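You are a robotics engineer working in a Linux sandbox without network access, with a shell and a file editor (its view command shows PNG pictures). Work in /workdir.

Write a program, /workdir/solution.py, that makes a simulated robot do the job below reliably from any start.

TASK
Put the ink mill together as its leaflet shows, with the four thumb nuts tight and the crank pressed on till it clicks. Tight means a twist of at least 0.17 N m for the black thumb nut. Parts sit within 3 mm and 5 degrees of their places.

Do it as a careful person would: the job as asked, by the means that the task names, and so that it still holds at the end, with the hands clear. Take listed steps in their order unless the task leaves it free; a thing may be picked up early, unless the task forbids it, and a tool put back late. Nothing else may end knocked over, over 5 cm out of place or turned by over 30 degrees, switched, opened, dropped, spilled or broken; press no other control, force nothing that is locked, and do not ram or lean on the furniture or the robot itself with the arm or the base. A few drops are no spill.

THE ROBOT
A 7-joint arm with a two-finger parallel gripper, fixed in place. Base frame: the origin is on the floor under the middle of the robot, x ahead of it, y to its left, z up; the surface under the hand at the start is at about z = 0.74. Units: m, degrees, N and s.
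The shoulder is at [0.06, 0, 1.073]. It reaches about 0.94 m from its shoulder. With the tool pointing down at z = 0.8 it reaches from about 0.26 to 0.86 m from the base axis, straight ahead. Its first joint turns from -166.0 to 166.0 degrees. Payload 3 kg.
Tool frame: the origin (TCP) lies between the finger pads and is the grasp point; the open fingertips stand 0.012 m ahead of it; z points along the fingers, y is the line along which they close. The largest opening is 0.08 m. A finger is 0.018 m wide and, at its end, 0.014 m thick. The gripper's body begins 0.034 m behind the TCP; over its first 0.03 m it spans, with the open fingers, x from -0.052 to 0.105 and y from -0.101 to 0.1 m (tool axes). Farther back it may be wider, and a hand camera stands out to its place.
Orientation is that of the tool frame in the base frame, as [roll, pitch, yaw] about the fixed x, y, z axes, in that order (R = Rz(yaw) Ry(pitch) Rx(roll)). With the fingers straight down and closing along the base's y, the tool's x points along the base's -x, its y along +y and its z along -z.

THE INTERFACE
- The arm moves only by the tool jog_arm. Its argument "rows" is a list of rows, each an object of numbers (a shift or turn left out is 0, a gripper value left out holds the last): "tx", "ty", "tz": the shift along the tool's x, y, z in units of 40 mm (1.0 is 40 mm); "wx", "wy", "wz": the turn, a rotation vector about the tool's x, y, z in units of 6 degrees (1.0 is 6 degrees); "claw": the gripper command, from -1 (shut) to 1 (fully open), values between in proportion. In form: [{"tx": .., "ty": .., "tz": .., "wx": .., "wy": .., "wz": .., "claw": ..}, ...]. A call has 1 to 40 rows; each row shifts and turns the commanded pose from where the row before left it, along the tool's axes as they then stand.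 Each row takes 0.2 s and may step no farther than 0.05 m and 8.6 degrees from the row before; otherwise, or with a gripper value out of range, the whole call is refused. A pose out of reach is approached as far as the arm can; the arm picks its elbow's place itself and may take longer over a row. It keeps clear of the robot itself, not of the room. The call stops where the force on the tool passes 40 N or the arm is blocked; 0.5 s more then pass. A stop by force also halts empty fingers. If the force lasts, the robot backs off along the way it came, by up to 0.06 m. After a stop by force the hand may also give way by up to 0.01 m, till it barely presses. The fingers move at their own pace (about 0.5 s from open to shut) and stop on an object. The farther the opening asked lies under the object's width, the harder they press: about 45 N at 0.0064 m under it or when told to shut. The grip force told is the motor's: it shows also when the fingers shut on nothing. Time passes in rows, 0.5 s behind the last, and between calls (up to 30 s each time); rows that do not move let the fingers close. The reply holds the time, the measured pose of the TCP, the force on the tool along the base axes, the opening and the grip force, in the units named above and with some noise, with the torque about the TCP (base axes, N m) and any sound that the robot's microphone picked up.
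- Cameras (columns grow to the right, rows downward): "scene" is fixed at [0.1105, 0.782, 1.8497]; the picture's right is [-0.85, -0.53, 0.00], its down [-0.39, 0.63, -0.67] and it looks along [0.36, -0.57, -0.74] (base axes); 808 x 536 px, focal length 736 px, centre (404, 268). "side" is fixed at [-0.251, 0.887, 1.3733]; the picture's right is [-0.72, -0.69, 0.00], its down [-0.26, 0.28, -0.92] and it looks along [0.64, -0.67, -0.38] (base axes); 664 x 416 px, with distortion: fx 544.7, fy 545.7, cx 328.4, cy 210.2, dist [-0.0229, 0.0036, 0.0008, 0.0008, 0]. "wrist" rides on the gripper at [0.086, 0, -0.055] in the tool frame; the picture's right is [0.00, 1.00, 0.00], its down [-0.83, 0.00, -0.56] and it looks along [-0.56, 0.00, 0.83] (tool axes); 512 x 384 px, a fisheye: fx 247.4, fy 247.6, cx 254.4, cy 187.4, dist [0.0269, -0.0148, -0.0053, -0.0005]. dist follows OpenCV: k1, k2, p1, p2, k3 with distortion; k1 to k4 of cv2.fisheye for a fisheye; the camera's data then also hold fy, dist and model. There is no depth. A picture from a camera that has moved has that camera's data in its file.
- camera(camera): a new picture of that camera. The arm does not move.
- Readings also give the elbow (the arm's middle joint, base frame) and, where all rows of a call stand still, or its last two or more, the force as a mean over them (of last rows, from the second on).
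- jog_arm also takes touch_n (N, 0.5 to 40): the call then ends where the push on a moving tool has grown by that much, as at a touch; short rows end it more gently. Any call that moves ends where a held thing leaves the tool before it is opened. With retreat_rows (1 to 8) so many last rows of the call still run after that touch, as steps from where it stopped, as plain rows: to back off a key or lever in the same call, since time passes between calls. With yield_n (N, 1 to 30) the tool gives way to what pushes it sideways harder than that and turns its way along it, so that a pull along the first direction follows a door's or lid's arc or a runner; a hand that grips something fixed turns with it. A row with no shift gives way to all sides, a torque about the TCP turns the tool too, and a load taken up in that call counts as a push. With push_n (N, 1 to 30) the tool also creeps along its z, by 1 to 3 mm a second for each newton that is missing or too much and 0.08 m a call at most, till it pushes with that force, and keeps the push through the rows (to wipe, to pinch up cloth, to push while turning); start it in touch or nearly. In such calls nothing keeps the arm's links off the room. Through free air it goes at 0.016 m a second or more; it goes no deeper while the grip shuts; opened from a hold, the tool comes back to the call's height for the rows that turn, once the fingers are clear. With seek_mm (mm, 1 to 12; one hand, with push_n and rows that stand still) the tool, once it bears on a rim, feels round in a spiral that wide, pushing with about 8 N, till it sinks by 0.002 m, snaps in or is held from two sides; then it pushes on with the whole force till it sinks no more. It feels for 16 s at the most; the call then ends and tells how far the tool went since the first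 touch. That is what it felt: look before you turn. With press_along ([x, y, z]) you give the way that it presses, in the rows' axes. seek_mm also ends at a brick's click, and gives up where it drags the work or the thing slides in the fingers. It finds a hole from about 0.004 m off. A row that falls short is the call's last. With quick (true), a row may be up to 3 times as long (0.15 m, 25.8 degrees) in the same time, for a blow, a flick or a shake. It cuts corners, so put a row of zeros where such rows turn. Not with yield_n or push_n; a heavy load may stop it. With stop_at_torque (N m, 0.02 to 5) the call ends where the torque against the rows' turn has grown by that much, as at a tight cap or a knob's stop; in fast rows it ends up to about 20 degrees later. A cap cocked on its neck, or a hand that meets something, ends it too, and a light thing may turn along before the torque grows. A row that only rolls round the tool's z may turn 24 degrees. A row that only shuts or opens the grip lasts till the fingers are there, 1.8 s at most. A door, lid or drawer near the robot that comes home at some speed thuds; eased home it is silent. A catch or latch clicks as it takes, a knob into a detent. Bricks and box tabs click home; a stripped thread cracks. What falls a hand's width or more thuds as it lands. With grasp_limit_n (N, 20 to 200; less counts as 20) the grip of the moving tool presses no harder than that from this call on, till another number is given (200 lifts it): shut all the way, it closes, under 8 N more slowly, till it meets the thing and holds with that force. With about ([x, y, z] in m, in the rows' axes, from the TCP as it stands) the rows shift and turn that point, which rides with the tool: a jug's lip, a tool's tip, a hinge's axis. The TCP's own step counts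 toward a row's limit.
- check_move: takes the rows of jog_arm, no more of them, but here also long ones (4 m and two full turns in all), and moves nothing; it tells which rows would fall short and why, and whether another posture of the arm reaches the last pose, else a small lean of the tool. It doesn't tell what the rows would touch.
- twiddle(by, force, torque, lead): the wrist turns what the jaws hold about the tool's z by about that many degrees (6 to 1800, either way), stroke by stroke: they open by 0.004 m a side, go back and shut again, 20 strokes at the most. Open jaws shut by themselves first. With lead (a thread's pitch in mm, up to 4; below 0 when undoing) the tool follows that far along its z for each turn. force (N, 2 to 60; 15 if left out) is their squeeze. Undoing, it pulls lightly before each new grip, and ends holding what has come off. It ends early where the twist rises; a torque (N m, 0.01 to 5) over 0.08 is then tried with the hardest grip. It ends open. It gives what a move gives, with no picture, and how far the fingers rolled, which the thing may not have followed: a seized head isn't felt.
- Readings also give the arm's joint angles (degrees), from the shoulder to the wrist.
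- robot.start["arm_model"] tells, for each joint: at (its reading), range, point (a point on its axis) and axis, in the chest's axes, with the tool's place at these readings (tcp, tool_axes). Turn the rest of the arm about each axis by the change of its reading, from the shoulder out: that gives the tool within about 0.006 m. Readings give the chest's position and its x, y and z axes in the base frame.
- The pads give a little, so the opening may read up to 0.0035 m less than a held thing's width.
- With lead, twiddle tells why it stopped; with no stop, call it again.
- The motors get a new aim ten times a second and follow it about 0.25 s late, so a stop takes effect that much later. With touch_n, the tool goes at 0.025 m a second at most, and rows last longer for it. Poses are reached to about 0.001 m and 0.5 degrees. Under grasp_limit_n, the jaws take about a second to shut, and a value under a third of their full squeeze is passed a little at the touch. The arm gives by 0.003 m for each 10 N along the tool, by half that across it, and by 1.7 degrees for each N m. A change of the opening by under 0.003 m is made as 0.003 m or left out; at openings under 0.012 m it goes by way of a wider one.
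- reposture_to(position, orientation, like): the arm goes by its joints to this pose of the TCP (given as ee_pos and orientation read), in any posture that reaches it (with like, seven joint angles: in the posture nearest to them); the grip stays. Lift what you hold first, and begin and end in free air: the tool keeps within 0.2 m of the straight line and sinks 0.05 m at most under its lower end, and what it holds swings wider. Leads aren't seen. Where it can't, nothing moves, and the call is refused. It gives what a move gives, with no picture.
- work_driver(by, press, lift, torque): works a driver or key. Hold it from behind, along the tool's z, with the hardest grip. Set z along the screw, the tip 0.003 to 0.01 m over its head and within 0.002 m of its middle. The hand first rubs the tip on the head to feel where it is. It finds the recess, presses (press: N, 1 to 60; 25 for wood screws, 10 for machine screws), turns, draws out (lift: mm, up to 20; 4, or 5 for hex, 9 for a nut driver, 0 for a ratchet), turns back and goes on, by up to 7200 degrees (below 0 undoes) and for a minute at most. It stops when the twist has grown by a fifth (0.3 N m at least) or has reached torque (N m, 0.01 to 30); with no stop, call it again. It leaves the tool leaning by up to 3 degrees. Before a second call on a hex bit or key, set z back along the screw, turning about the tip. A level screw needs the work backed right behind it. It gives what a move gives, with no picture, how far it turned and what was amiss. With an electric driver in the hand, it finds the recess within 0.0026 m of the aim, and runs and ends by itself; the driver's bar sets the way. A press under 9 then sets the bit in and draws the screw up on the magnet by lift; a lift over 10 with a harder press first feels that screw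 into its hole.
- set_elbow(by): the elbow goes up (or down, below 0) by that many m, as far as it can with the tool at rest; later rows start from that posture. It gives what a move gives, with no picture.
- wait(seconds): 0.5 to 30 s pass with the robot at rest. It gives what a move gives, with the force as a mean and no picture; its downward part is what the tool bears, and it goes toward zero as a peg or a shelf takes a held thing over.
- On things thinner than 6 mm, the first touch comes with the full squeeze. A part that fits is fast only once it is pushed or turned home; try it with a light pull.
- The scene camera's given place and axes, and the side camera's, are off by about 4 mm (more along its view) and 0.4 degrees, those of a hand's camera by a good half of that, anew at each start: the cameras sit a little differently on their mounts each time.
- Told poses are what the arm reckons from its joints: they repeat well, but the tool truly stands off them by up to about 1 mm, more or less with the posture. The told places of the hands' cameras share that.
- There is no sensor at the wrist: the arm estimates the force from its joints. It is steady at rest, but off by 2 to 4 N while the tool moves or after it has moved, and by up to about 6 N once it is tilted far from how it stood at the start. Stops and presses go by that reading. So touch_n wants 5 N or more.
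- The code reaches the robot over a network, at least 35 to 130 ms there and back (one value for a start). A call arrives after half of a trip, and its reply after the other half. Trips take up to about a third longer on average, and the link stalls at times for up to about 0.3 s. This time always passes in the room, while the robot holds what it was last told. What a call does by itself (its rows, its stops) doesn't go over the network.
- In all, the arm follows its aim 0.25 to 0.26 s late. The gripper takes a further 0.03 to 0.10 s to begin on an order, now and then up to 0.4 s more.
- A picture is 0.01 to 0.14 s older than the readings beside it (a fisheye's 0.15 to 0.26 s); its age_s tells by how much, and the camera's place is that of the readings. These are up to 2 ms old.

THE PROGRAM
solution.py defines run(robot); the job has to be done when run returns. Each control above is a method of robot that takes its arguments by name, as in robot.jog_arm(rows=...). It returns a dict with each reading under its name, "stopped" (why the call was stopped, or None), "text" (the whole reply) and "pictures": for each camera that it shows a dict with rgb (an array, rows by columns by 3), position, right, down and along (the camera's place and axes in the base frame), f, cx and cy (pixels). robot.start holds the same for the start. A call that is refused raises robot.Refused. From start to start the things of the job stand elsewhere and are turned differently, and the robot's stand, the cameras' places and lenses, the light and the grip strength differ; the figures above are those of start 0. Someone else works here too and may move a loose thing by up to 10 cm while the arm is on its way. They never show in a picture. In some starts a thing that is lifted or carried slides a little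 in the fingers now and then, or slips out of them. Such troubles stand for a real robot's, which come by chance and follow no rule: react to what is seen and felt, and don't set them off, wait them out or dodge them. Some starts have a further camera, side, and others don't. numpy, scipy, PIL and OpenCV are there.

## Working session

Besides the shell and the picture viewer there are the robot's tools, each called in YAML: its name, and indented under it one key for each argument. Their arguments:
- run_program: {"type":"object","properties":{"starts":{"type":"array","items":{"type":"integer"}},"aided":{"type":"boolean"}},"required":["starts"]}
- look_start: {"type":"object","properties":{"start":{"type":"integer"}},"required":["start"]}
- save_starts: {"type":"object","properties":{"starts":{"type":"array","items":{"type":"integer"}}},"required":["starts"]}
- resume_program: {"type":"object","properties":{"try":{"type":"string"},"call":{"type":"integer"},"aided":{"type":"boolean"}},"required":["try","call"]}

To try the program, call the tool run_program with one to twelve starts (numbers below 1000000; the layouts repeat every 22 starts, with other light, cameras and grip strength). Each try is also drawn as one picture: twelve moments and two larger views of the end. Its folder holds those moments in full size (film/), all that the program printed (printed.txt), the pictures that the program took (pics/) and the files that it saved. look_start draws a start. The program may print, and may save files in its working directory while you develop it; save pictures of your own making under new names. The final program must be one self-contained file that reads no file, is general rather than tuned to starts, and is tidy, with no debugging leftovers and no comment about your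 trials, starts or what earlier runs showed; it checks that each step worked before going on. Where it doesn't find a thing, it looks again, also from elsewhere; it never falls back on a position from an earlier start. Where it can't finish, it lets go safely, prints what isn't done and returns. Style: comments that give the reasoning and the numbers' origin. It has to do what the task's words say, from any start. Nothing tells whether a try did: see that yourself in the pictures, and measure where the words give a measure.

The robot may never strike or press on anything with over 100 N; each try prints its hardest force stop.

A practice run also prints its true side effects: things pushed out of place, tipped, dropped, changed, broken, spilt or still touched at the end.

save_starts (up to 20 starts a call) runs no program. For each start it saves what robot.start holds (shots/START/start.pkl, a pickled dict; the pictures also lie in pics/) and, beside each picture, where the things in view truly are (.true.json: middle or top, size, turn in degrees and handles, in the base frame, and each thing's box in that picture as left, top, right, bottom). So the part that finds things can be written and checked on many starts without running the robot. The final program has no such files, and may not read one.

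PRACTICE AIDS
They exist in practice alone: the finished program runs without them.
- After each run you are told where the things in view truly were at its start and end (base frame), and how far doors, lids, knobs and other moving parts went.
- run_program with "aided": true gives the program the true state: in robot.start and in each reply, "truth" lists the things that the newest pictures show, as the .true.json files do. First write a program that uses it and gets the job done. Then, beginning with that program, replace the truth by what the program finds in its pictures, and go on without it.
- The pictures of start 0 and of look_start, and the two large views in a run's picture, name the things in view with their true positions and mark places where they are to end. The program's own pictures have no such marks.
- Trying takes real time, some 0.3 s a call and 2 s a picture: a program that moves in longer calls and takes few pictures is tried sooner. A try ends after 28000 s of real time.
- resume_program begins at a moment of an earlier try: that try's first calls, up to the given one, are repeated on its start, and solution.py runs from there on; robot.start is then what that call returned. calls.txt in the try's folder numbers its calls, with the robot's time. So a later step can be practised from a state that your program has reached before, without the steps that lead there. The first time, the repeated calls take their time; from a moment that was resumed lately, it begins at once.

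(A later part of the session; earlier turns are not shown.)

run_program:
  starts: [66,67,68,69,70,71,72,73,74,75,76,77]

```text
start 66: the program ran to its end; ended at 1477 s after 968 calls; force stops 0; side effects: none; picture: runs/029_start66/film.png
truly, at the start (base frame, m): blue catch dish middle [0.429, -0.026, 0.748], turned 94.0 degrees; brass bearing block middle [0.57, 0.304, 0.751], turned 136.0 degrees; brass bearing block middle [0.548, 0.218, 0.751], turned -97.0 degrees; brass bearing block middle [0.805, 0.072, 0.751], turned -39.0 degrees; brass bearing block middle [0.804, -0.085, 0.751], turned -58.0 degrees; brass bearing block middle [0.712, 0.382, 0.751], turned 174.0 degrees; brass bearing block middle [0.503, 0.331, 0.751], turned -12.0 degrees; white roller middle [0.679, -0.223, 0.764], turned 180.0 degrees; white roller middle [0.803, -0.225, 0.764], turned 180.0 degrees; grey drive roller middle [0.739, -0.232, 0.764], turned -1.0 degrees; cap bar middle [0.432, 0.198, 0.751], turned 50.0 degrees; cap bar middle [0.763, 0.221, 0.751], turned -35.0 degrees; copper hopper middle [0.905, 0.253, 0.758], turned 4.0 degrees; red gear guard middle [0.706, -0.366, 0.777], turned -92.0 degrees; black thumb nut middle [0.612, 0.143, 0.748], turned -144.0 degrees; black thumb nut middle [0.803, 0.342, 0.748], turned -76.0 degrees
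truly, at the end (base frame, m): blue catch dish middle [0.63, -0.02, 0.76], turned 91.0 degrees; brass bearing block middle [0.704, 0.035, 0.797], turned 90.0 degrees; brass bearing block middle [0.704, -0.074, 0.797], turned -90.0 degrees; brass bearing block middle [0.63, 0.035, 0.797], turned -90.0 degrees; brass bearing block middle [0.667, 0.035, 0.797], turned 90.0 degrees; brass bearing block middle [0.667, -0.074, 0.797], turned 90.0 degrees; brass bearing block middle [0.63, -0.074, 0.797], turned -90.0 degrees; white roller middle [0.705, -0.011, 0.802], turned -180.0 degrees; white roller middle [0.63, -0.013, 0.802], turned 180.0 degrees; grey drive roller middle [0.667, -0.019, 0.802], turned -180.0 degrees; cap bar middle [0.667, 0.035, 0.819], turned 90.0 degrees; cap bar middle [0.668, -0.073, 0.819], turned -90.0 degrees; copper hopper middle [0.686, -0.019, 0.839], turned 90.0 degrees; red gear guard middle [0.667, 0.059, 0.79], turned -90.0 degrees; black thumb nut middle [0.733, 0.034, 0.829], turned -118.0 degrees; black thumb nut middle [0.601, 0.034, 0.829], turned 131.0 degrees

start 67: the program ran to its end; ended at 1245 s after 718 calls; force stops 0; side effects: none; picture: runs/029_start67/film.png
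truly, at the start (base frame, m): blue catch dish middle [0.586, -0.326, 0.748], turned -108.0 degrees; brass bearing block middle [0.764, 0.345, 0.751], turned -3.0 degrees; brass bearing block middle [0.571, -0.168, 0.751], turned 139.0 degrees; brass bearing block middle [0.589, 0.049, 0.751], turned 119.0 degrees; brass bearing block middle [0.71, -0.179, 0.751], turned -44.0 degrees; brass bearing block middle [0.855, 0.04, 0.751], turned -168.0 degrees; brass bearing block middle [0.711, 0.081, 0.751], turned 91.0 degrees; white roller middle [0.724, -0.295, 0.764], turned -170.0 degrees; white roller middle [0.847, -0.274, 0.764], turned -170.0 degrees; grey drive roller middle [0.784, -0.293, 0.764], turned 9.0 degrees; cap bar middle [0.448, 0.292, 0.751], turned 9.0 degrees; cap bar middle [0.591, -0.06, 0.751], turned -16.0 degrees; copper hopper middle [0.866, 0.254, 0.758], turned 129.0 degrees; red gear guard middle [0.786, -0.449, 0.777], turned -113.0 degrees; black thumb nut middle [0.458, 0.121, 0.748], turned -157.0 degrees; black thumb nut middle [0.666, 0.356, 0.748], turned -89.0 degrees
truly, at the end (base frame, m): blue catch dish middle [0.679, -0.07, 0.76], turned 90.0 degrees; brass bearing block middle [0.754, -0.124, 0.797], turned -90.0 degrees; brass bearing block middle [0.717, -0.123, 0.797], turned 90.0 degrees; brass bearing block middle [0.754, -0.016, 0.797], turned -90.0 degrees; brass bearing block middle [0.68, -0.016, 0.797], turned 90.0 degrees; brass bearing block middle [0.68, -0.124, 0.797], turned 90.0 degrees; white roller middle [0.754, -0.061, 0.802], turned 180.0 degrees; white roller middle [0.68, -0.063, 0.802], turned 180.0 degrees; grey drive roller middle [0.717, -0.069, 0.802], turned 180.0 degrees; cap bar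 middle [0.717, -0.015, 0.819], turned -90.0 degrees; cap bar middle [0.717, -0.124, 0.819], turned 90.0 degrees; copper hopper middle [0.736, -0.07, 0.839], turned 90.0 degrees; red gear guard middle [0.717, 0.009, 0.789], turned -90.0 degrees; black thumb nut middle [0.783, -0.124, 0.829], turned 68.0 degrees; black thumb nut middle [0.651, -0.016, 0.829], turned 114.0 degrees; black thumb nut middle [0.651, -0.124, 0.829], turned 42.0 degrees

start 68: the program ran to its end; ended at 1212 s after 722 calls; force stops 0; side effects: none; picture: runs/029_start68/film.png
truly, at the start (base frame, m): blue catch dish middle [0.518, -0.132, 0.748], turned -166.0 degrees; brass bearing block middle [0.533, 0.005, 0.751], turned 39.0 degrees; brass bearing block middle [0.629, 0.435, 0.751], turned -175.0 degrees; brass bearing block middle [0.649, 0.499, 0.751], turned 91.0 degrees; brass bearing block middle [0.653, 0.254, 0.751], turned 59.0 degrees; brass bearing block middle [0.699, 0.293, 0.751], turned -78.0 degrees; brass bearing block middle [0.513, 0.247, 0.751], turned -177.0 degrees; white roller middle [0.673, -0.132, 0.764], turned -170.0 degrees; white roller middle [0.796, -0.112, 0.764], turned -170.0 degrees; grey drive roller middle [0.733, -0.13, 0.764], turned 9.0 degrees; cap bar middle [0.391, 0.273, 0.751], turned 43.0 degrees; cap bar middle [0.814, 0.396, 0.751], turned 141.0 degrees; copper hopper middle [0.788, 0.126, 0.758], turned 76.0 degrees; red gear guard middle [0.713, -0.245, 0.777], turned -88.0 degrees; black thumb nut middle [0.581, 0.37, 0.748], turned 64.0 degrees; black thumb nut middle [0.614, 0.209, 0.748], turned 11.0 degrees
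truly, at the end (base frame, m): blue catch dish middle [0.631, 0.08, 0.76], turned -90.0 degrees; brass bearing block middle [0.667, 0.135, 0.797], turned 90.0 degrees; brass bearing block middle [0.63, 0.026, 0.797], turned -90.0 degrees; brass bearing block middle [0.63, 0.135, 0.797], turned -90.0 degrees; brass bearing block middle [0.704, 0.134, 0.797], turned -90.0 degrees; brass bearing block middle [0.667, 0.026, 0.797], turned -90.0 degrees; brass bearing block middle [0.704, 0.026, 0.797], turned 90.0 degrees; white roller middle [0.631, 0.086, 0.802], turned -180.0 degrees; white roller middle [0.704, 0.088, 0.802], turned -180.0 degrees; grey drive roller middle [0.667, 0.081, 0.802], turned -180.0 degrees; cap bar middle [0.668, 0.027, 0.819], turned 90.0 degrees; cap bar middle [0.667, 0.134, 0.819], turned -90.0 degrees; copper hopper middle [0.686, 0.08, 0.839], turned -90.0 degrees; red gear guard middle [0.667, 0.158, 0.789], turned -90.0 degrees; black thumb nut middle [0.733, 0.134, 0.829], turned -151.0 degrees; black thumb nut middle [0.601, 0.134, 0.829], turned 38.0 degrees

start 69: the program ran to its end; ended at 1471 s after 901 calls; force stops 0; side effects: none; picture: runs/029_start69/film.png
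truly, at the start (base frame, m): blue catch dish middle [0.432, -0.414, 0.748], turned -43.0 degrees; brass bearing block middle [0.533, 0.023, 0.751], turned 41.0 degrees; brass bearing block middle [0.666, 0.084, 0.751], turned -31.0 degrees; brass bearing block middle [0.486, 0.181, 0.751], turned -54.0 degrees; brass bearing block middle [0.548, -0.199, 0.751], turned 159.0 degrees; brass bearing block middle [0.713, -0.267, 0.751], turned -72.0 degrees; brass bearing block middle [0.589, 0.231, 0.751], turned -137.0 degrees; white roller middle [0.6, -0.361, 0.764], turned 159.0 degrees; white roller middle [0.715, -0.406, 0.764], turned 159.0 degrees; grey drive roller middle [0.652, -0.39, 0.764], turned -22.0 degrees; cap bar middle [0.493, -0.191, 0.751], turned 166.0 degrees; cap bar middle [0.759, 0.032, 0.751], turned -2.0 degrees; copper hopper middle [0.47, -0.059, 0.758], turned -19.0 degrees; red gear guard middle [0.69, -0.559, 0.777], turned -123.0 degrees; black thumb nut middle [0.736, 0.193, 0.748], turned 130.0 degrees; black thumb nut middle [0.608, 0.036, 0.748], turned -3.0 degrees
truly, at the end (base frame, m): blue catch dish middle [0.63, -0.171, 0.76], turned -90.0 degrees; brass bearing block middle [0.704, -0.224, 0.797], turned -90.0 degrees; brass bearing block middle [0.704, -0.116, 0.797], turned -90.0 degrees; brass bearing block middle [0.63, -0.224, 0.797], turned -90.0 degrees; brass bearing block middle [0.667, -0.116, 0.797], turned -90.0 degrees; brass bearing block middle [0.667, -0.224, 0.797], turned 90.0 degrees; white roller middle [0.63, -0.163, 0.802], turned 180.0 degrees; white roller middle [0.704, -0.161, 0.802], turned -180.0 degrees; grey drive roller middle [0.667, -0.169, 0.802], turned -180.0 degrees; cap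 bar middle [0.667, -0.116, 0.819], turned -90.0 degrees; cap bar middle [0.666, -0.224, 0.819], turned 90.0 degrees; copper hopper middle [0.685, -0.17, 0.839], turned 90.0 degrees; red gear guard middle [0.667, -0.092, 0.79], turned -90.0 degrees; black thumb nut middle [0.733, -0.116, 0.829], turned 8.0 degrees; black thumb nut middle [0.733, -0.224, 0.829], turned 18.0 degrees; black thumb nut middle [0.601, -0.116, 0.829], turned -116.0 degrees

start 70: the program ran to its end; ended at 1414 s after 947 calls; force stops 0; side effects: none; picture: runs/029_start70/film.png
truly, at the start (base frame, m): blue catch dish middle [0.456, -0.443, 0.748], turned 36.0 degrees; brass bearing block middle [0.589, -0.031, 0.751], turned 171.0 degrees; brass bearing block middle [0.774, -0.134, 0.751], turned -164.0 degrees; brass bearing block middle [0.661, 0.01, 0.751], turned -63.0 degrees; brass bearing block middle [0.574, -0.386, 0.751], turned -19.0 degrees; brass bearing block middle [0.785, 0.01, 0.751], turned 134.0 degrees; brass bearing block middle [0.38, 0.004, 0.751], turned -87.0 degrees; white roller middle [0.65, -0.403, 0.764], turned -159.0 degrees; white roller middle [0.766, -0.361, 0.764], turned -159.0 degrees; grey drive roller middle [0.708, -0.39, 0.764], turned 20.0 degrees; cap bar middle [0.61, 0.285, 0.751], turned -91.0 degrees; cap bar middle [0.643, 0.174, 0.751], turned 153.0 degrees; copper hopper middle [0.88, 0.159, 0.758], turned -104.0 degrees; red gear guard middle [0.646, -0.525, 0.777], turned -98.0 degrees; black thumb nut middle [0.478, -0.11, 0.748], turned -84.0 degrees; black thumb nut middle [0.61, 0.02, 0.748], turned 133.0 degrees
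truly, at the end (base frame, m): blue catch dish middle [0.63, -0.17, 0.76], turned 90.0 degrees; brass bearing block middle [0.704, -0.116, 0.797], turned -90.0 degrees; brass bearing block middle [0.63, -0.116, 0.797], turned 90.0 degrees; brass bearing block middle [0.667, -0.224, 0.797], turned -90.0 degrees; brass bearing block middle [0.63, -0.224, 0.797], turned 90.0 degrees; brass bearing block middle [0.667, -0.115, 0.797], turned 90.0 degrees; brass bearing block middle [0.704, -0.224, 0.797], turned -90.0 degrees; white roller middle [0.705, -0.161, 0.802], turned -180.0 degrees; white roller middle [0.629, -0.163, 0.802], turned 180.0 degrees; grey drive roller middle [0.666, -0.169, 0.802], turned -180.0 degrees; cap bar middle [0.667, -0.115, 0.819], turned -90.0 degrees; cap bar middle [0.668, -0.224, 0.819], turned -90.0 degrees; copper hopper middle [0.686, -0.17, 0.839], turned -90.0 degrees; red gear guard middle [0.667, -0.092, 0.79], turned -90.0 degrees; black thumb nut middle [0.601, -0.224, 0.829], turned 93.0 degrees; black thumb nut middle [0.733, -0.224, 0.829], turned 8.0 degrees

start 71: the program ran to its end; ended at 1355 s after 862 calls; force stops 0; side effects: none; picture: runs/029_start71/film.png
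truly, at the start (base frame, m): blue catch dish middle [0.542, -0.292, 0.748], turned -4.0 degrees; brass bearing block middle [0.565, -0.197, 0.751], turned -151.0 degrees; brass bearing block middle [0.597, 0.235, 0.751], turned 80.0 degrees; brass bearing block middle [0.504, -0.133, 0.751], turned -60.0 degrees; brass bearing block middle [0.578, 0.027, 0.751], turned 159.0 degrees; brass bearing block middle [0.702, 0.013, 0.751], turned 123.0 degrees; brass bearing block middle [0.57, 0.17, 0.751], turned -167.0 degrees; white roller middle [0.682, -0.331, 0.764], turned -178.0 degrees; white roller middle [0.806, -0.327, 0.764], turned -178.0 degrees; grey drive roller middle [0.741, -0.337, 0.764], turned 2.0 degrees; cap bar middle [0.77, -0.083, 0.751], turned 4.0 degrees; cap bar middle [0.633, 0.081, 0.751], turned 1.0 degrees; copper hopper middle [0.797, 0.133, 0.758], turned -94.0 degrees; red gear guard middle [0.715, -0.459, 0.777], turned -84.0 degrees; black thumb nut middle [0.683, 0.288, 0.748], turned -115.0 degrees; black thumb nut middle [0.487, -0.183, 0.748], turned 126.0 degrees
truly, at the end (base frame, m): blue catch dish middle [0.629, -0.12, 0.76], turned -90.0 degrees; brass bearing block middle [0.63, -0.065, 0.797], turned -90.0 degrees; brass bearing block middle [0.704, -0.065, 0.797], turned 90.0 degrees; brass bearing block middle [0.667, -0.174, 0.797], turned -90.0 degrees; brass bearing block middle [0.704, -0.174, 0.797], turned 90.0 degrees; brass bearing block middle [0.667, -0.065, 0.797], turned 90.0 degrees; brass bearing block middle [0.63, -0.174, 0.797], turned 90.0 degrees; white roller middle [0.705, -0.111, 0.802], turned 180.0 degrees; white roller middle [0.629, -0.112, 0.802], turned -180.0 degrees; grey drive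 roller middle [0.667, -0.119, 0.802], turned -180.0 degrees; cap bar middle [0.668, -0.065, 0.819], turned 90.0 degrees; cap bar middle [0.668, -0.173, 0.819], turned -90.0 degrees; copper hopper middle [0.686, -0.119, 0.839], turned 89.0 degrees; red gear guard middle [0.667, -0.042, 0.79], turned -90.0 degrees; black thumb nut middle [0.601, -0.066, 0.829], turned -90.0 degrees; black thumb nut middle [0.601, -0.174, 0.829], turned 105.0 degrees

start 72: the program ran to its end; ended at 1286 s after 811 calls; force stops 0; side effects: none; picture: runs/029_start72/film.png
truly, at the start (base frame, m): blue catch dish middle [0.467, -0.242, 0.748], turned 144.0 degrees; brass bearing block middle [0.574, -0.229, 0.751], turned -32.0 degrees; brass bearing block middle [0.78, -0.02, 0.751], turned 103.0 degrees; brass bearing block middle [0.772, 0.083, 0.751], turned -141.0 degrees; brass bearing block middle [0.386, 0.091, 0.751], turned -41.0 degrees; brass bearing block middle [0.506, 0.133, 0.751], turned 136.0 degrees; brass bearing block middle [0.518, -0.107, 0.751], turned -67.0 degrees; white roller middle [0.644, -0.318, 0.764], turned -162.0 degrees; white roller middle [0.762, -0.28, 0.764], turned -162.0 degrees; grey drive roller middle [0.703, -0.307, 0.764], turned 18.0 degrees; cap bar middle [0.518, -0.015, 0.751], turned -60.0 degrees; cap bar middle [0.638, 0.139, 0.751], turned 0.0 degrees; copper hopper middle [0.714, 0.274, 0.758], turned 100.0 degrees; red gear guard middle [0.694, -0.454, 0.777], turned -110.0 degrees; black thumb nut middle [0.526, 0.309, 0.748], turned 17.0 degrees; black thumb nut middle [0.626, 0.35, 0.748], turned -41.0 degrees
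truly, at the end (base frame, m): blue catch dish middle [0.63, -0.121, 0.76], turned -90.0 degrees; brass bearing block middle [0.667, -0.065, 0.797], turned -90.0 degrees; brass bearing block middle [0.704, -0.065, 0.797], turned 90.0 degrees; brass bearing block middle [0.63, -0.066, 0.797], turned 90.0 degrees; brass bearing block middle [0.667, -0.174, 0.797], turned -90.0 degrees; brass bearing block middle [0.704, -0.173, 0.797], turned 90.0 degrees; brass bearing block middle [0.63, -0.174, 0.797], turned -90.0 degrees; white roller middle [0.705, -0.111, 0.802], turned 180.0 degrees; white roller middle [0.63, -0.113, 0.802], turned 180.0 degrees; grey drive roller middle [0.666, -0.119, 0.802], turned 180.0 degrees; cap bar middle [0.668, -0.174, 0.819], turned 90.0 degrees; cap bar middle [0.667, -0.066, 0.819], turned -90.0 degrees; copper hopper middle [0.686, -0.12, 0.839], turned 90.0 degrees; red gear guard middle [0.667, -0.041, 0.79], turned -90.0 degrees; black thumb nut middle [0.733, -0.174, 0.829], turned -81.0 degrees; black thumb nut middle [0.601, -0.066, 0.829], turned 79.0 degrees

start 73: the program ran to its end; ended at 1456 s after 912 calls; force stops 0; side effects: none; picture: runs/029_start73/film.png
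truly, at the start (base frame, m): blue catch dish middle [0.822, -0.019, 0.748], turned -61.0 degrees; brass bearing block middle [0.825, 0.375, 0.751], turned 106.0 degrees; brass bearing block middle [0.515, 0.468, 0.751], turned -44.0 degrees; brass bearing block middle [0.355, 0.491, 0.751], turned -106.0 degrees; brass bearing block middle [0.342, 0.596, 0.751], turned 48.0 degrees; brass bearing block middle [0.754, 0.455, 0.751], turned -43.0 degrees; brass bearing block middle [0.344, 0.422, 0.751], turned 138.0 degrees; white roller middle [0.773, 0.174, 0.764], turned -135.0 degrees; white roller middle [0.861, 0.261, 0.764], turned -135.0 degrees; grey drive roller middle [0.821, 0.21, 0.764], turned 44.0 degrees; cap bar middle [0.48, 0.409, 0.751], turned -155.0 degrees; cap bar middle [0.652, 0.515, 0.751], turned -100.0 degrees; copper hopper middle [0.518, 0.613, 0.758], turned -44.0 degrees; red gear guard middle [0.927, 0.096, 0.777], turned -70.0 degrees; black thumb nut middle [0.193, 0.525, 0.748], turned -3.0 degrees; black thumb nut middle [0.48, 0.551, 0.748], turned 144.0 degrees
truly, at the end (base frame, m): blue catch dish middle [0.637, 0.326, 0.76], turned -45.0 degrees; brass bearing block middle [0.598, 0.364, 0.797], turned -45.0 degrees; brass bearing block middle [0.727, 0.339, 0.797], turned -45.0 degrees; brass bearing block middle [0.701, 0.313, 0.797], turned -45.0 degrees; brass bearing block middle [0.651, 0.416, 0.797], turned -45.0 degrees; brass bearing block middle [0.625, 0.39, 0.797], turned -45.0 degrees; brass bearing block middle [0.675, 0.288, 0.797], turned -45.0 degrees; white roller middle [0.684, 0.383, 0.802], turned -135.0 degrees; white roller middle [0.631, 0.331, 0.802], turned -135.0 degrees; grey drive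 roller middle [0.662, 0.351, 0.802], turned -135.0 degrees; cap bar middle [0.701, 0.313, 0.819], turned 135.0 degrees; cap bar middle [0.625, 0.389, 0.819], turned 135.0 degrees; copper hopper middle [0.676, 0.364, 0.839], turned 135.0 degrees; red gear guard middle [0.607, 0.407, 0.789], turned -45.0 degrees; black thumb nut middle [0.747, 0.36, 0.829], turned -174.0 degrees; black thumb nut middle [0.654, 0.267, 0.829], turned 64.0 degrees

start 74: the program ran to its end; ended at 1391 s after 913 calls; force stops 0; side effects: none; picture: runs/029_start74/film.png
truly, at the start (base frame, m): blue catch dish middle [0.461, -0.481, 0.748], turned 0.0 degrees; brass bearing block middle [0.532, -0.285, 0.751], turned -18.0 degrees; brass bearing block middle [0.671, 0.161, 0.751], turned 152.0 degrees; brass bearing block middle [0.483, -0.006, 0.751], turned 1.0 degrees; brass bearing block middle [0.798, -0.202, 0.751], turned 71.0 degrees; brass bearing block middle [0.69, 0.057, 0.751], turned 139.0 degrees; brass bearing block middle [0.43, 0.004, 0.751], turned -156.0 degrees; white roller middle [0.644, -0.446, 0.764], turned -150.0 degrees; white roller middle [0.752, -0.384, 0.764], turned -150.0 degrees; grey drive roller middle [0.7, -0.423, 0.764], turned 29.0 degrees; cap bar middle [0.563, -0.139, 0.751], turned -19.0 degrees; cap bar middle [0.727, -0.005, 0.751], turned 0.0 degrees; copper hopper middle [0.774, -0.039, 0.758], turned -90.0 degrees; red gear guard middle [0.704, -0.59, 0.777], turned -108.0 degrees; black thumb nut middle [0.409, -0.281, 0.748], turned -97.0 degrees; black thumb nut middle [0.573, 0.022, 0.748], turned -111.0 degrees
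truly, at the end (base frame, m): blue catch dish middle [0.629, -0.22, 0.76], turned 90.0 degrees; brass bearing block middle [0.704, -0.166, 0.797], turned 90.0 degrees; brass bearing block middle [0.63, -0.274, 0.797], turned 90.0 degrees; brass bearing block middle [0.667, -0.274, 0.797], turned -90.0 degrees; brass bearing block middle [0.63, -0.166, 0.797], turned 90.0 degrees; brass bearing block middle [0.667, -0.166, 0.797], turned 90.0 degrees; brass bearing block middle [0.704, -0.274, 0.797], turned 90.0 degrees; white roller middle [0.631, -0.213, 0.802], turned 180.0 degrees; white roller middle [0.704, -0.212, 0.802], turned 180.0 degrees; grey drive roller middle [0.666, -0.219, 0.802], turned 180.0 degrees; cap bar middle [0.666, -0.166, 0.819], turned -91.0 degrees; cap bar middle [0.668, -0.274, 0.819], turned -90.0 degrees; copper hopper middle [0.686, -0.22, 0.839], turned -89.0 degrees; red gear guard middle [0.667, -0.142, 0.789], turned -90.0 degrees; black thumb nut middle [0.733, -0.166, 0.829], turned -139.0 degrees; black thumb nut middle [0.601, -0.166, 0.829], turned 162.0 degrees

start 75: the program ran to its end; ended at 1194 s after 711 calls; force stops 0; side effects: none; picture: runs/029_start75/film.png
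truly, at the start (base frame, m): blue catch dish middle [0.476, -0.098, 0.748], turned -36.0 degrees; brass bearing block middle [0.544, 0.024, 0.751], turned -90.0 degrees; brass bearing block middle [0.591, 0.287, 0.751], turned 28.0 degrees; brass bearing block middle [0.707, 0.133, 0.751], turned -165.0 degrees; brass bearing block middle [0.515, 0.222, 0.751], turned -120.0 degrees; brass bearing block middle [0.721, 0.377, 0.751], turned 72.0 degrees; brass bearing block middle [0.796, 0.195, 0.751], turned 167.0 degrees; white roller middle [0.602, -0.227, 0.764], turned 168.0 degrees; white roller middle [0.723, -0.254, 0.764], turned 168.0 degrees; grey drive roller middle [0.658, -0.248, 0.764], turned -13.0 degrees; cap bar middle [0.343, 0.085, 0.751], turned -61.0 degrees; cap bar middle [0.639, 0.209, 0.751], turned -10.0 degrees; copper hopper middle [0.84, 0.307, 0.758], turned 102.0 degrees; red gear guard middle [0.744, -0.389, 0.777], turned -64.0 degrees; black thumb nut middle [0.519, 0.065, 0.748], turned 160.0 degrees; black thumb nut middle [0.495, 0.266, 0.748], turned -79.0 degrees
truly, at the end (base frame, m): blue catch dish middle [0.63, -0.02, 0.76], turned 90.0 degrees; brass bearing block middle [0.704, 0.035, 0.797], turned 90.0 degrees; brass bearing block middle [0.704, -0.073, 0.797], turned -90.0 degrees; brass bearing block middle [0.63, -0.074, 0.797], turned -90.0 degrees; brass bearing block middle [0.667, -0.074, 0.797], turned 90.0 degrees; brass bearing block middle [0.667, 0.034, 0.797], turned -90.0 degrees; brass bearing block middle [0.63, 0.035, 0.797], turned 90.0 degrees; white roller middle [0.631, -0.013, 0.802], turned -180.0 degrees; white roller middle [0.705, -0.011, 0.802], turned -180.0 degrees; grey drive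 roller middle [0.667, -0.019, 0.802], turned -180.0 degrees; cap bar middle [0.667, 0.035, 0.819], turned 90.0 degrees; cap bar middle [0.666, -0.074, 0.819], turned 90.0 degrees; copper hopper middle [0.685, -0.02, 0.839], turned 90.0 degrees; red gear guard middle [0.667, 0.059, 0.79], turned -90.0 degrees; black thumb nut middle [0.601, 0.034, 0.829], turned 7.0 degrees; black thumb nut middle [0.733, -0.074, 0.829], turned 65.0 degrees

start 76: the program ran to its end; ended at 1356 s after 839 calls; force stops 0; side effects: none; picture: runs/029_start76/film.png
truly, at the start (base frame, m): blue catch dish middle [0.381, 0.287, 0.748], turned -178.0 degrees; brass bearing block middle [0.517, 0.361, 0.751], turned 105.0 degrees; brass bearing block middle [0.31, 0.836, 0.751], turned -62.0 degrees; brass bearing block middle [0.264, 0.553, 0.751], turned -25.0 degrees; brass bearing block middle [0.32, 0.495, 0.751], turned 125.0 degrees; brass bearing block middle [0.292, 0.372, 0.751], turned -58.0 degrees; brass bearing block middle [0.162, 0.711, 0.751], turned -58.0 degrees; white roller middle [0.62, 0.391, 0.764], turned -124.0 degrees; white roller middle [0.691, 0.493, 0.764], turned -124.0 degrees; grey drive roller middle [0.66, 0.435, 0.764], turned 55.0 degrees; cap bar middle [0.294, 0.642, 0.751], turned -46.0 degrees; cap bar middle [0.12, 0.802, 0.751], turned 150.0 degrees; copper hopper middle [0.489, 0.697, 0.758], turned -44.0 degrees; red gear guard middle [0.83, 0.411, 0.777], turned -24.0 degrees; black thumb nut middle [0.18, 0.647, 0.748], turned 26.0 degrees; black thumb nut middle [0.348, 0.744, 0.748], turned -131.0 degrees
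truly, at the end (base frame, m): blue catch dish middle [0.46, 0.503, 0.76], turned -46.0 degrees; brass bearing block middle [0.447, 0.566, 0.797], turned -45.0 degrees; brass bearing block middle [0.421, 0.54, 0.797], turned -45.0 degrees; brass bearing block middle [0.524, 0.49, 0.797], turned -45.0 degrees; brass bearing block middle [0.55, 0.516, 0.797], turned 135.0 degrees; brass bearing block middle [0.474, 0.593, 0.797], turned 135.0 degrees; brass bearing block middle [0.498, 0.464, 0.797], turned -45.0 degrees; white roller middle [0.506, 0.56, 0.802], turned -136.0 degrees; white roller middle [0.455, 0.507, 0.802], turned -135.0 degrees; grey drive roller middle [0.485, 0.528, 0.802], turned -135.0 degrees; cap bar middle [0.524, 0.491, 0.819], turned -45.0 degrees; cap bar middle [0.448, 0.566, 0.819], turned 135.0 degrees; copper hopper middle [0.5, 0.542, 0.839], turned 135.0 degrees; red gear guard middle [0.43, 0.583, 0.79], turned -45.0 degrees; black thumb nut middle [0.494, 0.613, 0.829], turned 62.0 degrees; black thumb nut middle [0.401, 0.52, 0.829], turned 44.0 degrees

start 77: the program ran to its end; ended at 1288 s after 874 calls; force stops 0; side effects: none; picture: runs/029_start77/film.png
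truly, at the start (base frame, m): blue catch dish middle [0.48, -0.565, 0.748], turned -145.0 degrees; brass bearing block middle [0.578, -0.318, 0.751], turned 104.0 degrees; brass bearing block middle [0.586, 0.021, 0.751], turned 94.0 degrees; brass bearing block middle [0.639, 0.148, 0.751], turned 69.0 degrees; brass bearing block middle [0.709, 0.164, 0.751], turned 130.0 degrees; brass bearing block middle [0.804, -0.228, 0.751], turned 132.0 degrees; brass bearing block middle [0.482, -0.014, 0.751], turned 178.0 degrees; white roller middle [0.641, -0.432, 0.764], turned -178.0 degrees; white roller middle [0.765, -0.429, 0.764], turned -178.0 degrees; grey drive roller middle [0.7, -0.438, 0.764], turned 1.0 degrees; cap bar middle [0.409, 0.124, 0.751], turned 55.0 degrees; cap bar middle [0.835, 0.11, 0.751], turned 178.0 degrees; copper hopper middle [0.778, -0.089, 0.758], turned -72.0 degrees; red gear guard middle [0.748, -0.564, 0.777], turned -86.0 degrees; black thumb nut middle [0.651, -0.017, 0.748], turned 168.0 degrees; black thumb nut middle [0.704, 0.063, 0.748], turned -70.0 degrees
truly, at the end (base frame, m): blue catch dish middle [0.63, -0.22, 0.76], turned 90.0 degrees; brass bearing block middle [0.667, -0.166, 0.797], turned 90.0 degrees; brass bearing block middle [0.704, -0.274, 0.797], turned 90.0 degrees; brass bearing block middle [0.667, -0.274, 0.797], turned 90.0 degrees; brass bearing block middle [0.63, -0.274, 0.797], turned 90.0 degrees; brass bearing block middle [0.63, -0.166, 0.797], turned 90.0 degrees; brass bearing block middle [0.704, -0.166, 0.797], turned 90.0 degrees; white roller middle [0.705, -0.211, 0.802], turned -180.0 degrees; white roller middle [0.63, -0.213, 0.802], turned 180.0 degrees; grey drive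 roller middle [0.667, -0.219, 0.802], turned -180.0 degrees; cap bar middle [0.667, -0.274, 0.819], turned 90.0 degrees; cap bar middle [0.666, -0.166, 0.819], turned -90.0 degrees; copper hopper middle [0.685, -0.22, 0.839], turned -90.0 degrees; red gear guard middle [0.667, -0.142, 0.79], turned -90.0 degrees; black thumb nut middle [0.733, -0.166, 0.829], turned -143.0 degrees; black thumb nut middle [0.601, -0.274, 0.829], turned -117.0 degrees
```

```bash
cd /workdir/dev && python rep.py 029 | cut -c1-190
```

```text
== 029_start66 step 18 calls 968 t 1476.6  cal0.71 12:0.23 13:0.22 14:0.15 14:0.16 14:0.17 14:0.15 14:0.22 15:0.18 
   0/29 TROUBLE the fingers don't get hold of it
   0/38 gone dish 0.825 (0.178 0.181 0.124 0.174) [-0.238 -0.00757 -0.00141]
   0/38 found dish 0.74 [-0.217 -0.065 0.000439] 0
   4/112: heard: thud / stopped in row 11: the held thing left the tool
   4/112 MISS it slipped out of the fingers
   4/114 found bearing block 0.749 [-0.0518 0.263 -0.000472] 0
   4/119 studied bearing block 0.853 0 [-2.86e-12 3.63e-11 1]
   4/119 TROUBLE it slipped out of the fingers
   5/135 take 2.32 True 0.0148 0.032 [0.748 -6.47 0.758 -6.29 -4.94 38.1] skew 8 [-6.01e-10 0 18.2]
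   6/158 take 6.48 True 0.0148 0.043 [0.748 5.62 0.762 -9.11 -12.6 194] skew 34 [-1.78 -1.11e-13 22.7]
   6/163 or slid 0.503 0.922 [-3.4 0.3 -0.9 | -0.3 -4.0 0.4] SLID
   9/204 gone crank 0.35 (0.224) [0.153 -0.178 0.0068]
   13/367 or slid 0.595 0.755 [-1.0 0.2 0.8 | -0.2 -2.1 -0.0] SLID
   14/474 or slid 0.668 0.933 [-0.7 0.2 0.9 | -0.1 -1.8 -0.0] SLID
   ... 21
== 029_start67 step 18 calls 718 t 1245.2  cal0.822 12:0.25 13:0.25 14:0.20 15:0.25 
   3/76 gone thumb nut 0.36 (0.343) [-0.0937 0.056 -0.000106]
   3/76 take 2.6 True 0.0148 0.036 [0.655 7.35 0.762 -15.9 1.86 -6.69] skew 16 [-9.92e-10 5.55e-14 22.8]
   4/95 take 2.78 True 0.0148 0.035 [0.53 5.31 0.755 0 -0 8.21] skew 15 [-6.3e-10 1.39e-14 15]
   5/121 take 4.3 True 0.0148 0.04 [0.673 -15.2 0.755 0 -0 -88.2] skew 30 [-3.02e-10 -1.11e-13 15]
   5/126 or slid 0.625 0.957 [1.8 -0.0 1.1 | 0.0 -0.4 0.0] SLID
   6/148 take 4.74 True 0.0148 0.043 [0.79 2.88 0.768 -2.49 -23.9 84] skew 28.1 [-0.839 0 28.8]
   6/153 or slid 0.574 0.857 [1.0 -0.4 0.3 | -2.2 3.2 0.5] SLID
   18/713: heard: snap
== 029_start68 step 18 calls 722 t 1212.2  cal0.735 12:0.19 13:0.25 14:0.28 15:0.18 
   6/118 take 2.59 True 0.0148 0.036 [0.772 40.2 0.762 12.4 -10.1 141] skew 16 [-1.21e-09 0 22.7]
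   15/545 take 6.2 False 0.0234 0.037 [0.592 20.6 0.757 -28.1 10.5 69.5] skew 3.89e-15 [-8.7 -2.55e-10 15.1]
   15/559 studied thumb nut 0.879 0.0717 [0.000565 -0.00112 1]
   15/566 or slid 0.831 0.977 [-0.7 0.2 1.2 | -0.3 -1.9 0.1] SLID
   18/716: heard: snap / stopped in row 5: it sank and bears again, or is held from two sides
== 029_start69 step 18 calls 901 t 1470.9  cal0.587 12:0.18 13:0.18 14:0.29 15:0.21 
   5/118 take 4.25 True 0.0148 0.04 [0.525 -22 0.762 -5.93 -14.4 -72.1] skew 20.7 [2.2 0 22.3]
   5/123 or slid 0.711 0.88 [-2.4 -0.3 1.8 | -0.8 14.4 -0.3] SLID
   5/133 studied bearing block 0.773 0.82 [-0.00792 -0.0119 1]
   5/135 gone hopper 0.885 (0.635) [-0.196 0.11 -0.000121]
   6/156 found hopper 0.679 [-0.195 0.11 -0.00012] 0
   6/158 take 5.85 True 0.0148 0.044 [0.706 -22.4 0.763 13.3 8.11 71.7] skew 34 [1.78 0 22.8]
   15/574 or slid 0.579 0.778 [0.5 -0.5 0.4 | -0.1 -1.9 -0.3] SLID
   17/872 or slid 0.512 0.941 [-3.3 -0.5 3.4 | 0.2 -0.1 -0.0] SLID
   18/896: heard: snap / stopped in row 5: it sank and bears again, or is held from two sides
== 029_start70 step 18 calls 947 t 1413.7  cal0.741 12:0.17 13:0.17 13:0.19 14:0.17 15:0.23 
   5/104 take 2.97 True 0.0148 0.039 [0.724 0.809 0.761 -10.6 -5.66 28.2] skew 19.1 [-0.415 0 20.9]
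   5/112 or slid 0.794 0.941 [-1.3 0.1 0.8 | -1.2 1.8 -0.4] SLID
   6/130 take 6.6 False 0.0258 0.04 [0.726 -10.6 0.755 -4.45 8.95 26.4] skew 1.76e-15 [-2.67 -7.1e-10 15.1]
   6/144 studied bearing block 0.874 0.0671 [0.000425 -0.00109 1]
   18/930 take 3.35 True 0.0178 0.031 [0.491 -24.5 0.755 -8.28 5.61 55.9] skew 15 [16.5 5.55e-14 11.9]
== 029_start71 step 18 calls 862 t 1355.2  cal0.699 12:0.22 13:0.19 14:0.09 14:0.12 14:0.26 15:0.09 15:0.25 
   4/97 take 2.87 True 0.0148 0.038 [0.586 23.6 0.761 11.4 -3.8 -18.4] skew 19.1 [-0.415 0 20.8]
   4/102 or slid 0.834 0.959 [-0.3 0.4 -0.6 | 0.5 3.2 0.4] SLID
   5/115 take 3.51 True 0.0148 0.035 [0.642 1.2 0.756 -7.33 6.8 47.2] skew 15 [-2.84 1.11e-13 16.1]
   6/138 take 5.28 True 0.0148 0.043 [0.541 -21.4 0.762 13.4 -7.99 -71.2] skew 34 [-1.78 -1.11e-13 22.7]
   6/143 or slid 0.424 0.941 [-6.9 0.3 -0.7 | 0.0 -1.5 0.8] SLID
   9/184 gone thumb nut 0.392 (0.198) [0.159 -0.172 -8.86e-06]
   9/189 or slid 0.622 0.744 [-2.9 0.0 1.5 | -0.4 8.7 -0.2] SLID
   18/856: heard: snap / stopped in row 5: it sank and bears again, or is held from two sides
== 029_start72 step 18 calls 811 t 1285.5  cal0.768 12:0.22 13:0.18 14:0.21 15:0.06 15:0.20 
   15/549 TROUBLE the fingers don't get hold of it
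   15/555 studied thumb nut 0.872 0 [4.63e-11 -1.36e-10 1]
   15/557 take 3.68 True 0.0234 0.039 [0.664 31.7 0.759 -0.23 -8 88.3] skew 8 [-1.76e-10 0 18.7]
   15/561 TROUBLE the fingers don't get hold of it
   15/563 take 5.79 True 0.0234 0.031 [0.666 31.5 0.762 8.36 13.6 58.5] skew 16 [8.55e-10 0 22.1]
   15/567 TROUBLE the fingers don't get hold of it
   15/573 studied thumb nut 0.863 0 [-1.05e-10 2.44e-10 1]
   15/575 take 5.8 False 0.0234 0.037 [0.664 31.7 0.757 17 -10.5 58.4] skew 1.03e-15 [5.76 -1.55e-09 15.8]
   15/589 studied thumb nut 0.915 0.203 [-0.0027 -0.00229 1]
   16/750: stopped in row 3: the held thing left the tool
   16/750 MISS it slipped out of the fingers
   16/752 found hopper 0.918 [0.0385 0.391 -0.000327] 0
   16/756 studied hopper 0.884 0 [1.29e-11 -2.19e-10 1]
   16/756 TROUBLE it slipped out of the fingers
   ... 16
== 029_start73 step 18 calls 912 t 1456.2  cal0.68 12:0.20 13:0.20 14:0.14 14:0.24 15:0.17 
   5/109: stopped in row 5: the held thing left the tool
   5/110 MISS it slipped out of the fingers
   5/112 found bearing block 0.796 [0.138 0.00787 9.92e-06] 0
   5/116 studied bearing block 0.669 0 [5.54e-11 6.01e-11 1]
   5/116 TROUBLE it slipped out of the fingers
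   6/145 take 6.85 True 0.0148 0.036 [0.851 26.1 0.764 2.47 -19.8 187] skew 18 [-5.94 1.39e-13 23.3]
   6/152 in hand 0.0144 0.466 [0.6 0.1 0.7 | 0.0 -0.1 -0.1]
   6/152 TROUBLE it has slid in the fingers
   6/154 or slid 0.648 0.707 [-0.0 -0.2 0.1 | -0.1 -1.2 0.6] SLID
   10/209: stopped in row 5: the held thing left the tool
   10/210 MISS it slipped out of the fingers
   10/212 found cap bar 0.783 [-0.0885 0.171 -1.52e-05] 0
   10/216 studied cap bar 0.747 0 [8.1e-11 -3.34e-10 1]
   10/216 TROUBLE it slipped out of the fingers
   ... 23
== 029_start74 step 18 calls 913 t 1390.5  cal0.683 12:0.15 12:0.29 13:0.18 14:0.27 15:0.16 15:0.19 
   6/120 take 2.8 True 0.0148 0.035 [0.765 -15.3 0.755 0 -0 11.4] skew 15 [-1.8e-09 0 15]
   9/174 in hand 0.0558 0.533 [-0.2 0.4 0.6 | -0.3 -0.0 0.1]
   17/879 take 5.23 True 0.0158 0.037 [0.874 -42.4 0.815 -6.77 -24.5 21.7] skew 16 [25.7 0 70.5]
   18/907: heard: snap
== 029_start75 step 18 calls 711 t 1193.5  cal0.816 12:0.20 13:0.18 14:0.22 15:0.22 
   6/128 take 3.56 True 0.0148 0.036 [0.759 14.9 0.762 -7.72 -14 61.1] skew 16 [-7.47e-10 0 22.8]
   9/174 gone thumb nut 0.369 (0) [-0.0637 -0.256 0.000295]
   15/550 or slid 0.719 0.843 [0.3 -0.0 0.2 | -0.2 -1.7 -0.0] SLID
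   16/647: out of reach, approached as far as the arm can: row 22 (row 22: joint 1 at its end (1 is at the shoulder); short by 0.019 m and 6.0 degrees)
   18/705: heard: snap / stopped in row 5: it sank and bears again, or is held from two sides
== 029_start76 step 18 calls 839 t 1356.0  cal0.798 12:0.25 13:0.10 13:0.32 14:0.22 15:0.08 15:0.23 
   0/30 or slid 0.782 0.905 [-1.4 0.3 0.9 | -0.4 -0.6 0.1] SLID
   5/112 take 3.21 True 0.0148 0.04 [0.583 38 0.761 9.4 -7.46 142] skew 19.1 [-0.415 0 21]
   6/137 take 7.46 False 0.0148 0.032 [0.87 73.4 0.76 -22.3 -34 137] skew 8 [-9.64 1.11e-13 18.3]
   6/152 studied bearing block 0.886 0.408 [0.00498 -0.00509 1]
   14/516 or slid 0.837 0.964 [-1.0 0.4 1.2 | 0.1 -2.0 0.0] SLID
   15/616 take 1.39 True 0.0234 0.039 [0.798 68.6 0.759 2.9 -7.45 111] skew 8 [2.74e-09 0 18.7]
   15/621 or slid 0.839 0.988 [-0.5 0.5 -0.4 | -0.5 1.8 -0.2] SLID
   17/804 take 4.73 True 0.0158 0.037 [0.87 27.9 0.815 -1.11 -25.4 34.6] skew 16 [25.7 0 70.5]
   17/809 or slid 0.407 0.624 [-3.3 0.3 2.9 | -3.3 0.1 0.0] SLID
   18/834: heard: snap / stopped in row 5: it sank and bears again, or is held from two sides
== 029_start77 step 18 calls 874 t 1287.5  cal0.708 12:0.23 13:0.26 14:0.26 15:0.35 
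   6/130 take 4.94 True 0.0148 0.043 [0.776 -17 0.761 -10.6 -5.68 28.2] skew 32.1 [-0.844 0 21.3]
   6/135 or slid 0.509 0.918 [-4.3 0.1 -0.9 | 0.5 4.0 -1.1] SLID
   7/152 or slid 0.705 0.88 [-2.6 -0.0 0.5 | 0.0 0.5 0.1] SLID
   13/337 or slid 0.472 0.765 [-0.1 -0.2 0.7 | -0.1 -1.8 0.1] SLID
   14/441 or slid 0.746 0.889 [0.1 -0.2 0.4 | 0.0 -1.9 0.1] SLID
   15/789 seated 0.782 2.54 (0.993 1) [-0.6 1.2 2.5 | -1.6 -0.5 -0.0] PROUD
   17/825 take 6.7 True 0.0158 0.048 [0.89 -39.3 0.815 -11.4 -35.4 37.7] skew 32 [25.7 1.11e-13 70.5]
   17/830 or slid 0.237 0.912 [0.7 -0.2 8.8 | 0.7 3.2 0.2] SLID
   18/869: heard: snap / stopped in row 5: it sank and bears again, or is held from two sides
```

```bash
cd /workdir/dev && python rep.py 029 17 | cut -c1-200 | head -120
```

```text
== 029_start66 step 18 calls 968 t 1476.6  cal0.71 12:0.23 13:0.22 14:0.15 14:0.16 14:0.17 14:0.15 14:0.22 15:0.18 
   18/962: heard: snap / stopped in row 5: it sank and bears again, or is held from two sides
== 029_start67 step 18 calls 718 t 1245.2  cal0.822 12:0.25 13:0.25 14:0.20 15:0.25 
   18/713: heard: snap
== 029_start68 step 18 calls 722 t 1212.2  cal0.735 12:0.19 13:0.25 14:0.28 15:0.18 
   18/716: heard: snap / stopped in row 5: it sank and bears again, or is held from two sides
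== 029_start69 step 18 calls 901 t 1470.9  cal0.587 12:0.18 13:0.18 14:0.29 15:0.21 
   17/872 or slid 0.512 0.941 [-3.3 -0.5 3.4 | 0.2 -0.1 -0.0] SLID
   18/896: heard: snap / stopped in row 5: it sank and bears again, or is held from two sides
== 029_start70 step 18 calls 947 t 1413.7  cal0.741 12:0.17 13:0.17 13:0.19 14:0.17 15:0.23 
   18/930 take 3.35 True 0.0178 0.031 [0.491 -24.5 0.755 -8.28 5.61 55.9] skew 15 [16.5 5.55e-14 11.9]
== 029_start71 step 18 calls 862 t 1355.2  cal0.699 12:0.22 13:0.19 14:0.09 14:0.12 14:0.26 15:0.09 15:0.25 
   18/856: heard: snap / stopped in row 5: it sank and bears again, or is held from two sides
== 029_start72 step 18 calls 811 t 1285.5  cal0.768 12:0.22 13:0.18 14:0.21 15:0.06 15:0.20 
   18/798 or slid 0.62 0.771 [0.6 0.6 -1.7 | -1.0 1.4 1.0] SLID
   18/806: heard: snap / stopped in row 5: it sank and bears again, or is held from two sides
== 029_start73 step 18 calls 912 t 1456.2  cal0.68 12:0.20 13:0.20 14:0.14 14:0.24 15:0.17 
   17/853 take 5.73 False 0.0158 0.03 [0.812 5.24 0.811 2.52 -9.68 14.6] skew 1.04e-15 [-48.7 -2.61e-08 81.1]
   17/859: stopped in row 4: the held thing left the tool
   17/859 MISS it slipped out of the fingers
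   17/861 found guard 0.865 [0.00182 -0.361 9.89e-05] 0
   17/865 TROUBLE it slipped out of the fingers
   18/903: heard: snap / stopped in row 5: it sank and bears again, or is held from two sides
   18/907 seated 0.515 0.116 (0.892 1) [0.1 -0.1 0.9 | 1.0 92.1 -0.7]
== 029_start74 step 18 calls 913 t 1390.5  cal0.683 12:0.15 12:0.29 13:0.18 14:0.27 15:0.16 15:0.19 
   17/879 take 5.23 True 0.0158 0.037 [0.874 -42.4 0.815 -6.77 -24.5 21.7] skew 16 [25.7 0 70.5]
   18/907: heard: snap
== 029_start75 step 18 calls 711 t 1193.5  cal0.816 12:0.20 13:0.18 14:0.22 15:0.22 
   18/705: heard: snap / stopped in row 5: it sank and bears again, or is held from two sides
== 029_start76 step 18 calls 839 t 1356.0  cal0.798 12:0.25 13:0.10 13:0.32 14:0.22 15:0.08 15:0.23 
   17/804 take 4.73 True 0.0158 0.037 [0.87 27.9 0.815 -1.11 -25.4 34.6] skew 16 [25.7 0 70.5]
   17/809 or slid 0.407 0.624 [-3.3 0.3 2.9 | -3.3 0.1 0.0] SLID
   18/834: heard: snap / stopped in row 5: it sank and bears again, or is held from two sides
== 029_start77 step 18 calls 874 t 1287.5  cal0.708 12:0.23 13:0.26 14:0.26 15:0.35 
   17/825 take 6.7 True 0.0158 0.048 [0.89 -39.3 0.815 -11.4 -35.4 37.7] skew 32 [25.7 1.11e-13 70.5]
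   17/830 or slid 0.237 0.912 [0.7 -0.2 8.8 | 0.7 3.2 0.2] SLID
   18/869: heard: snap / stopped in row 5: it sank and bears again, or is held from two sides
```

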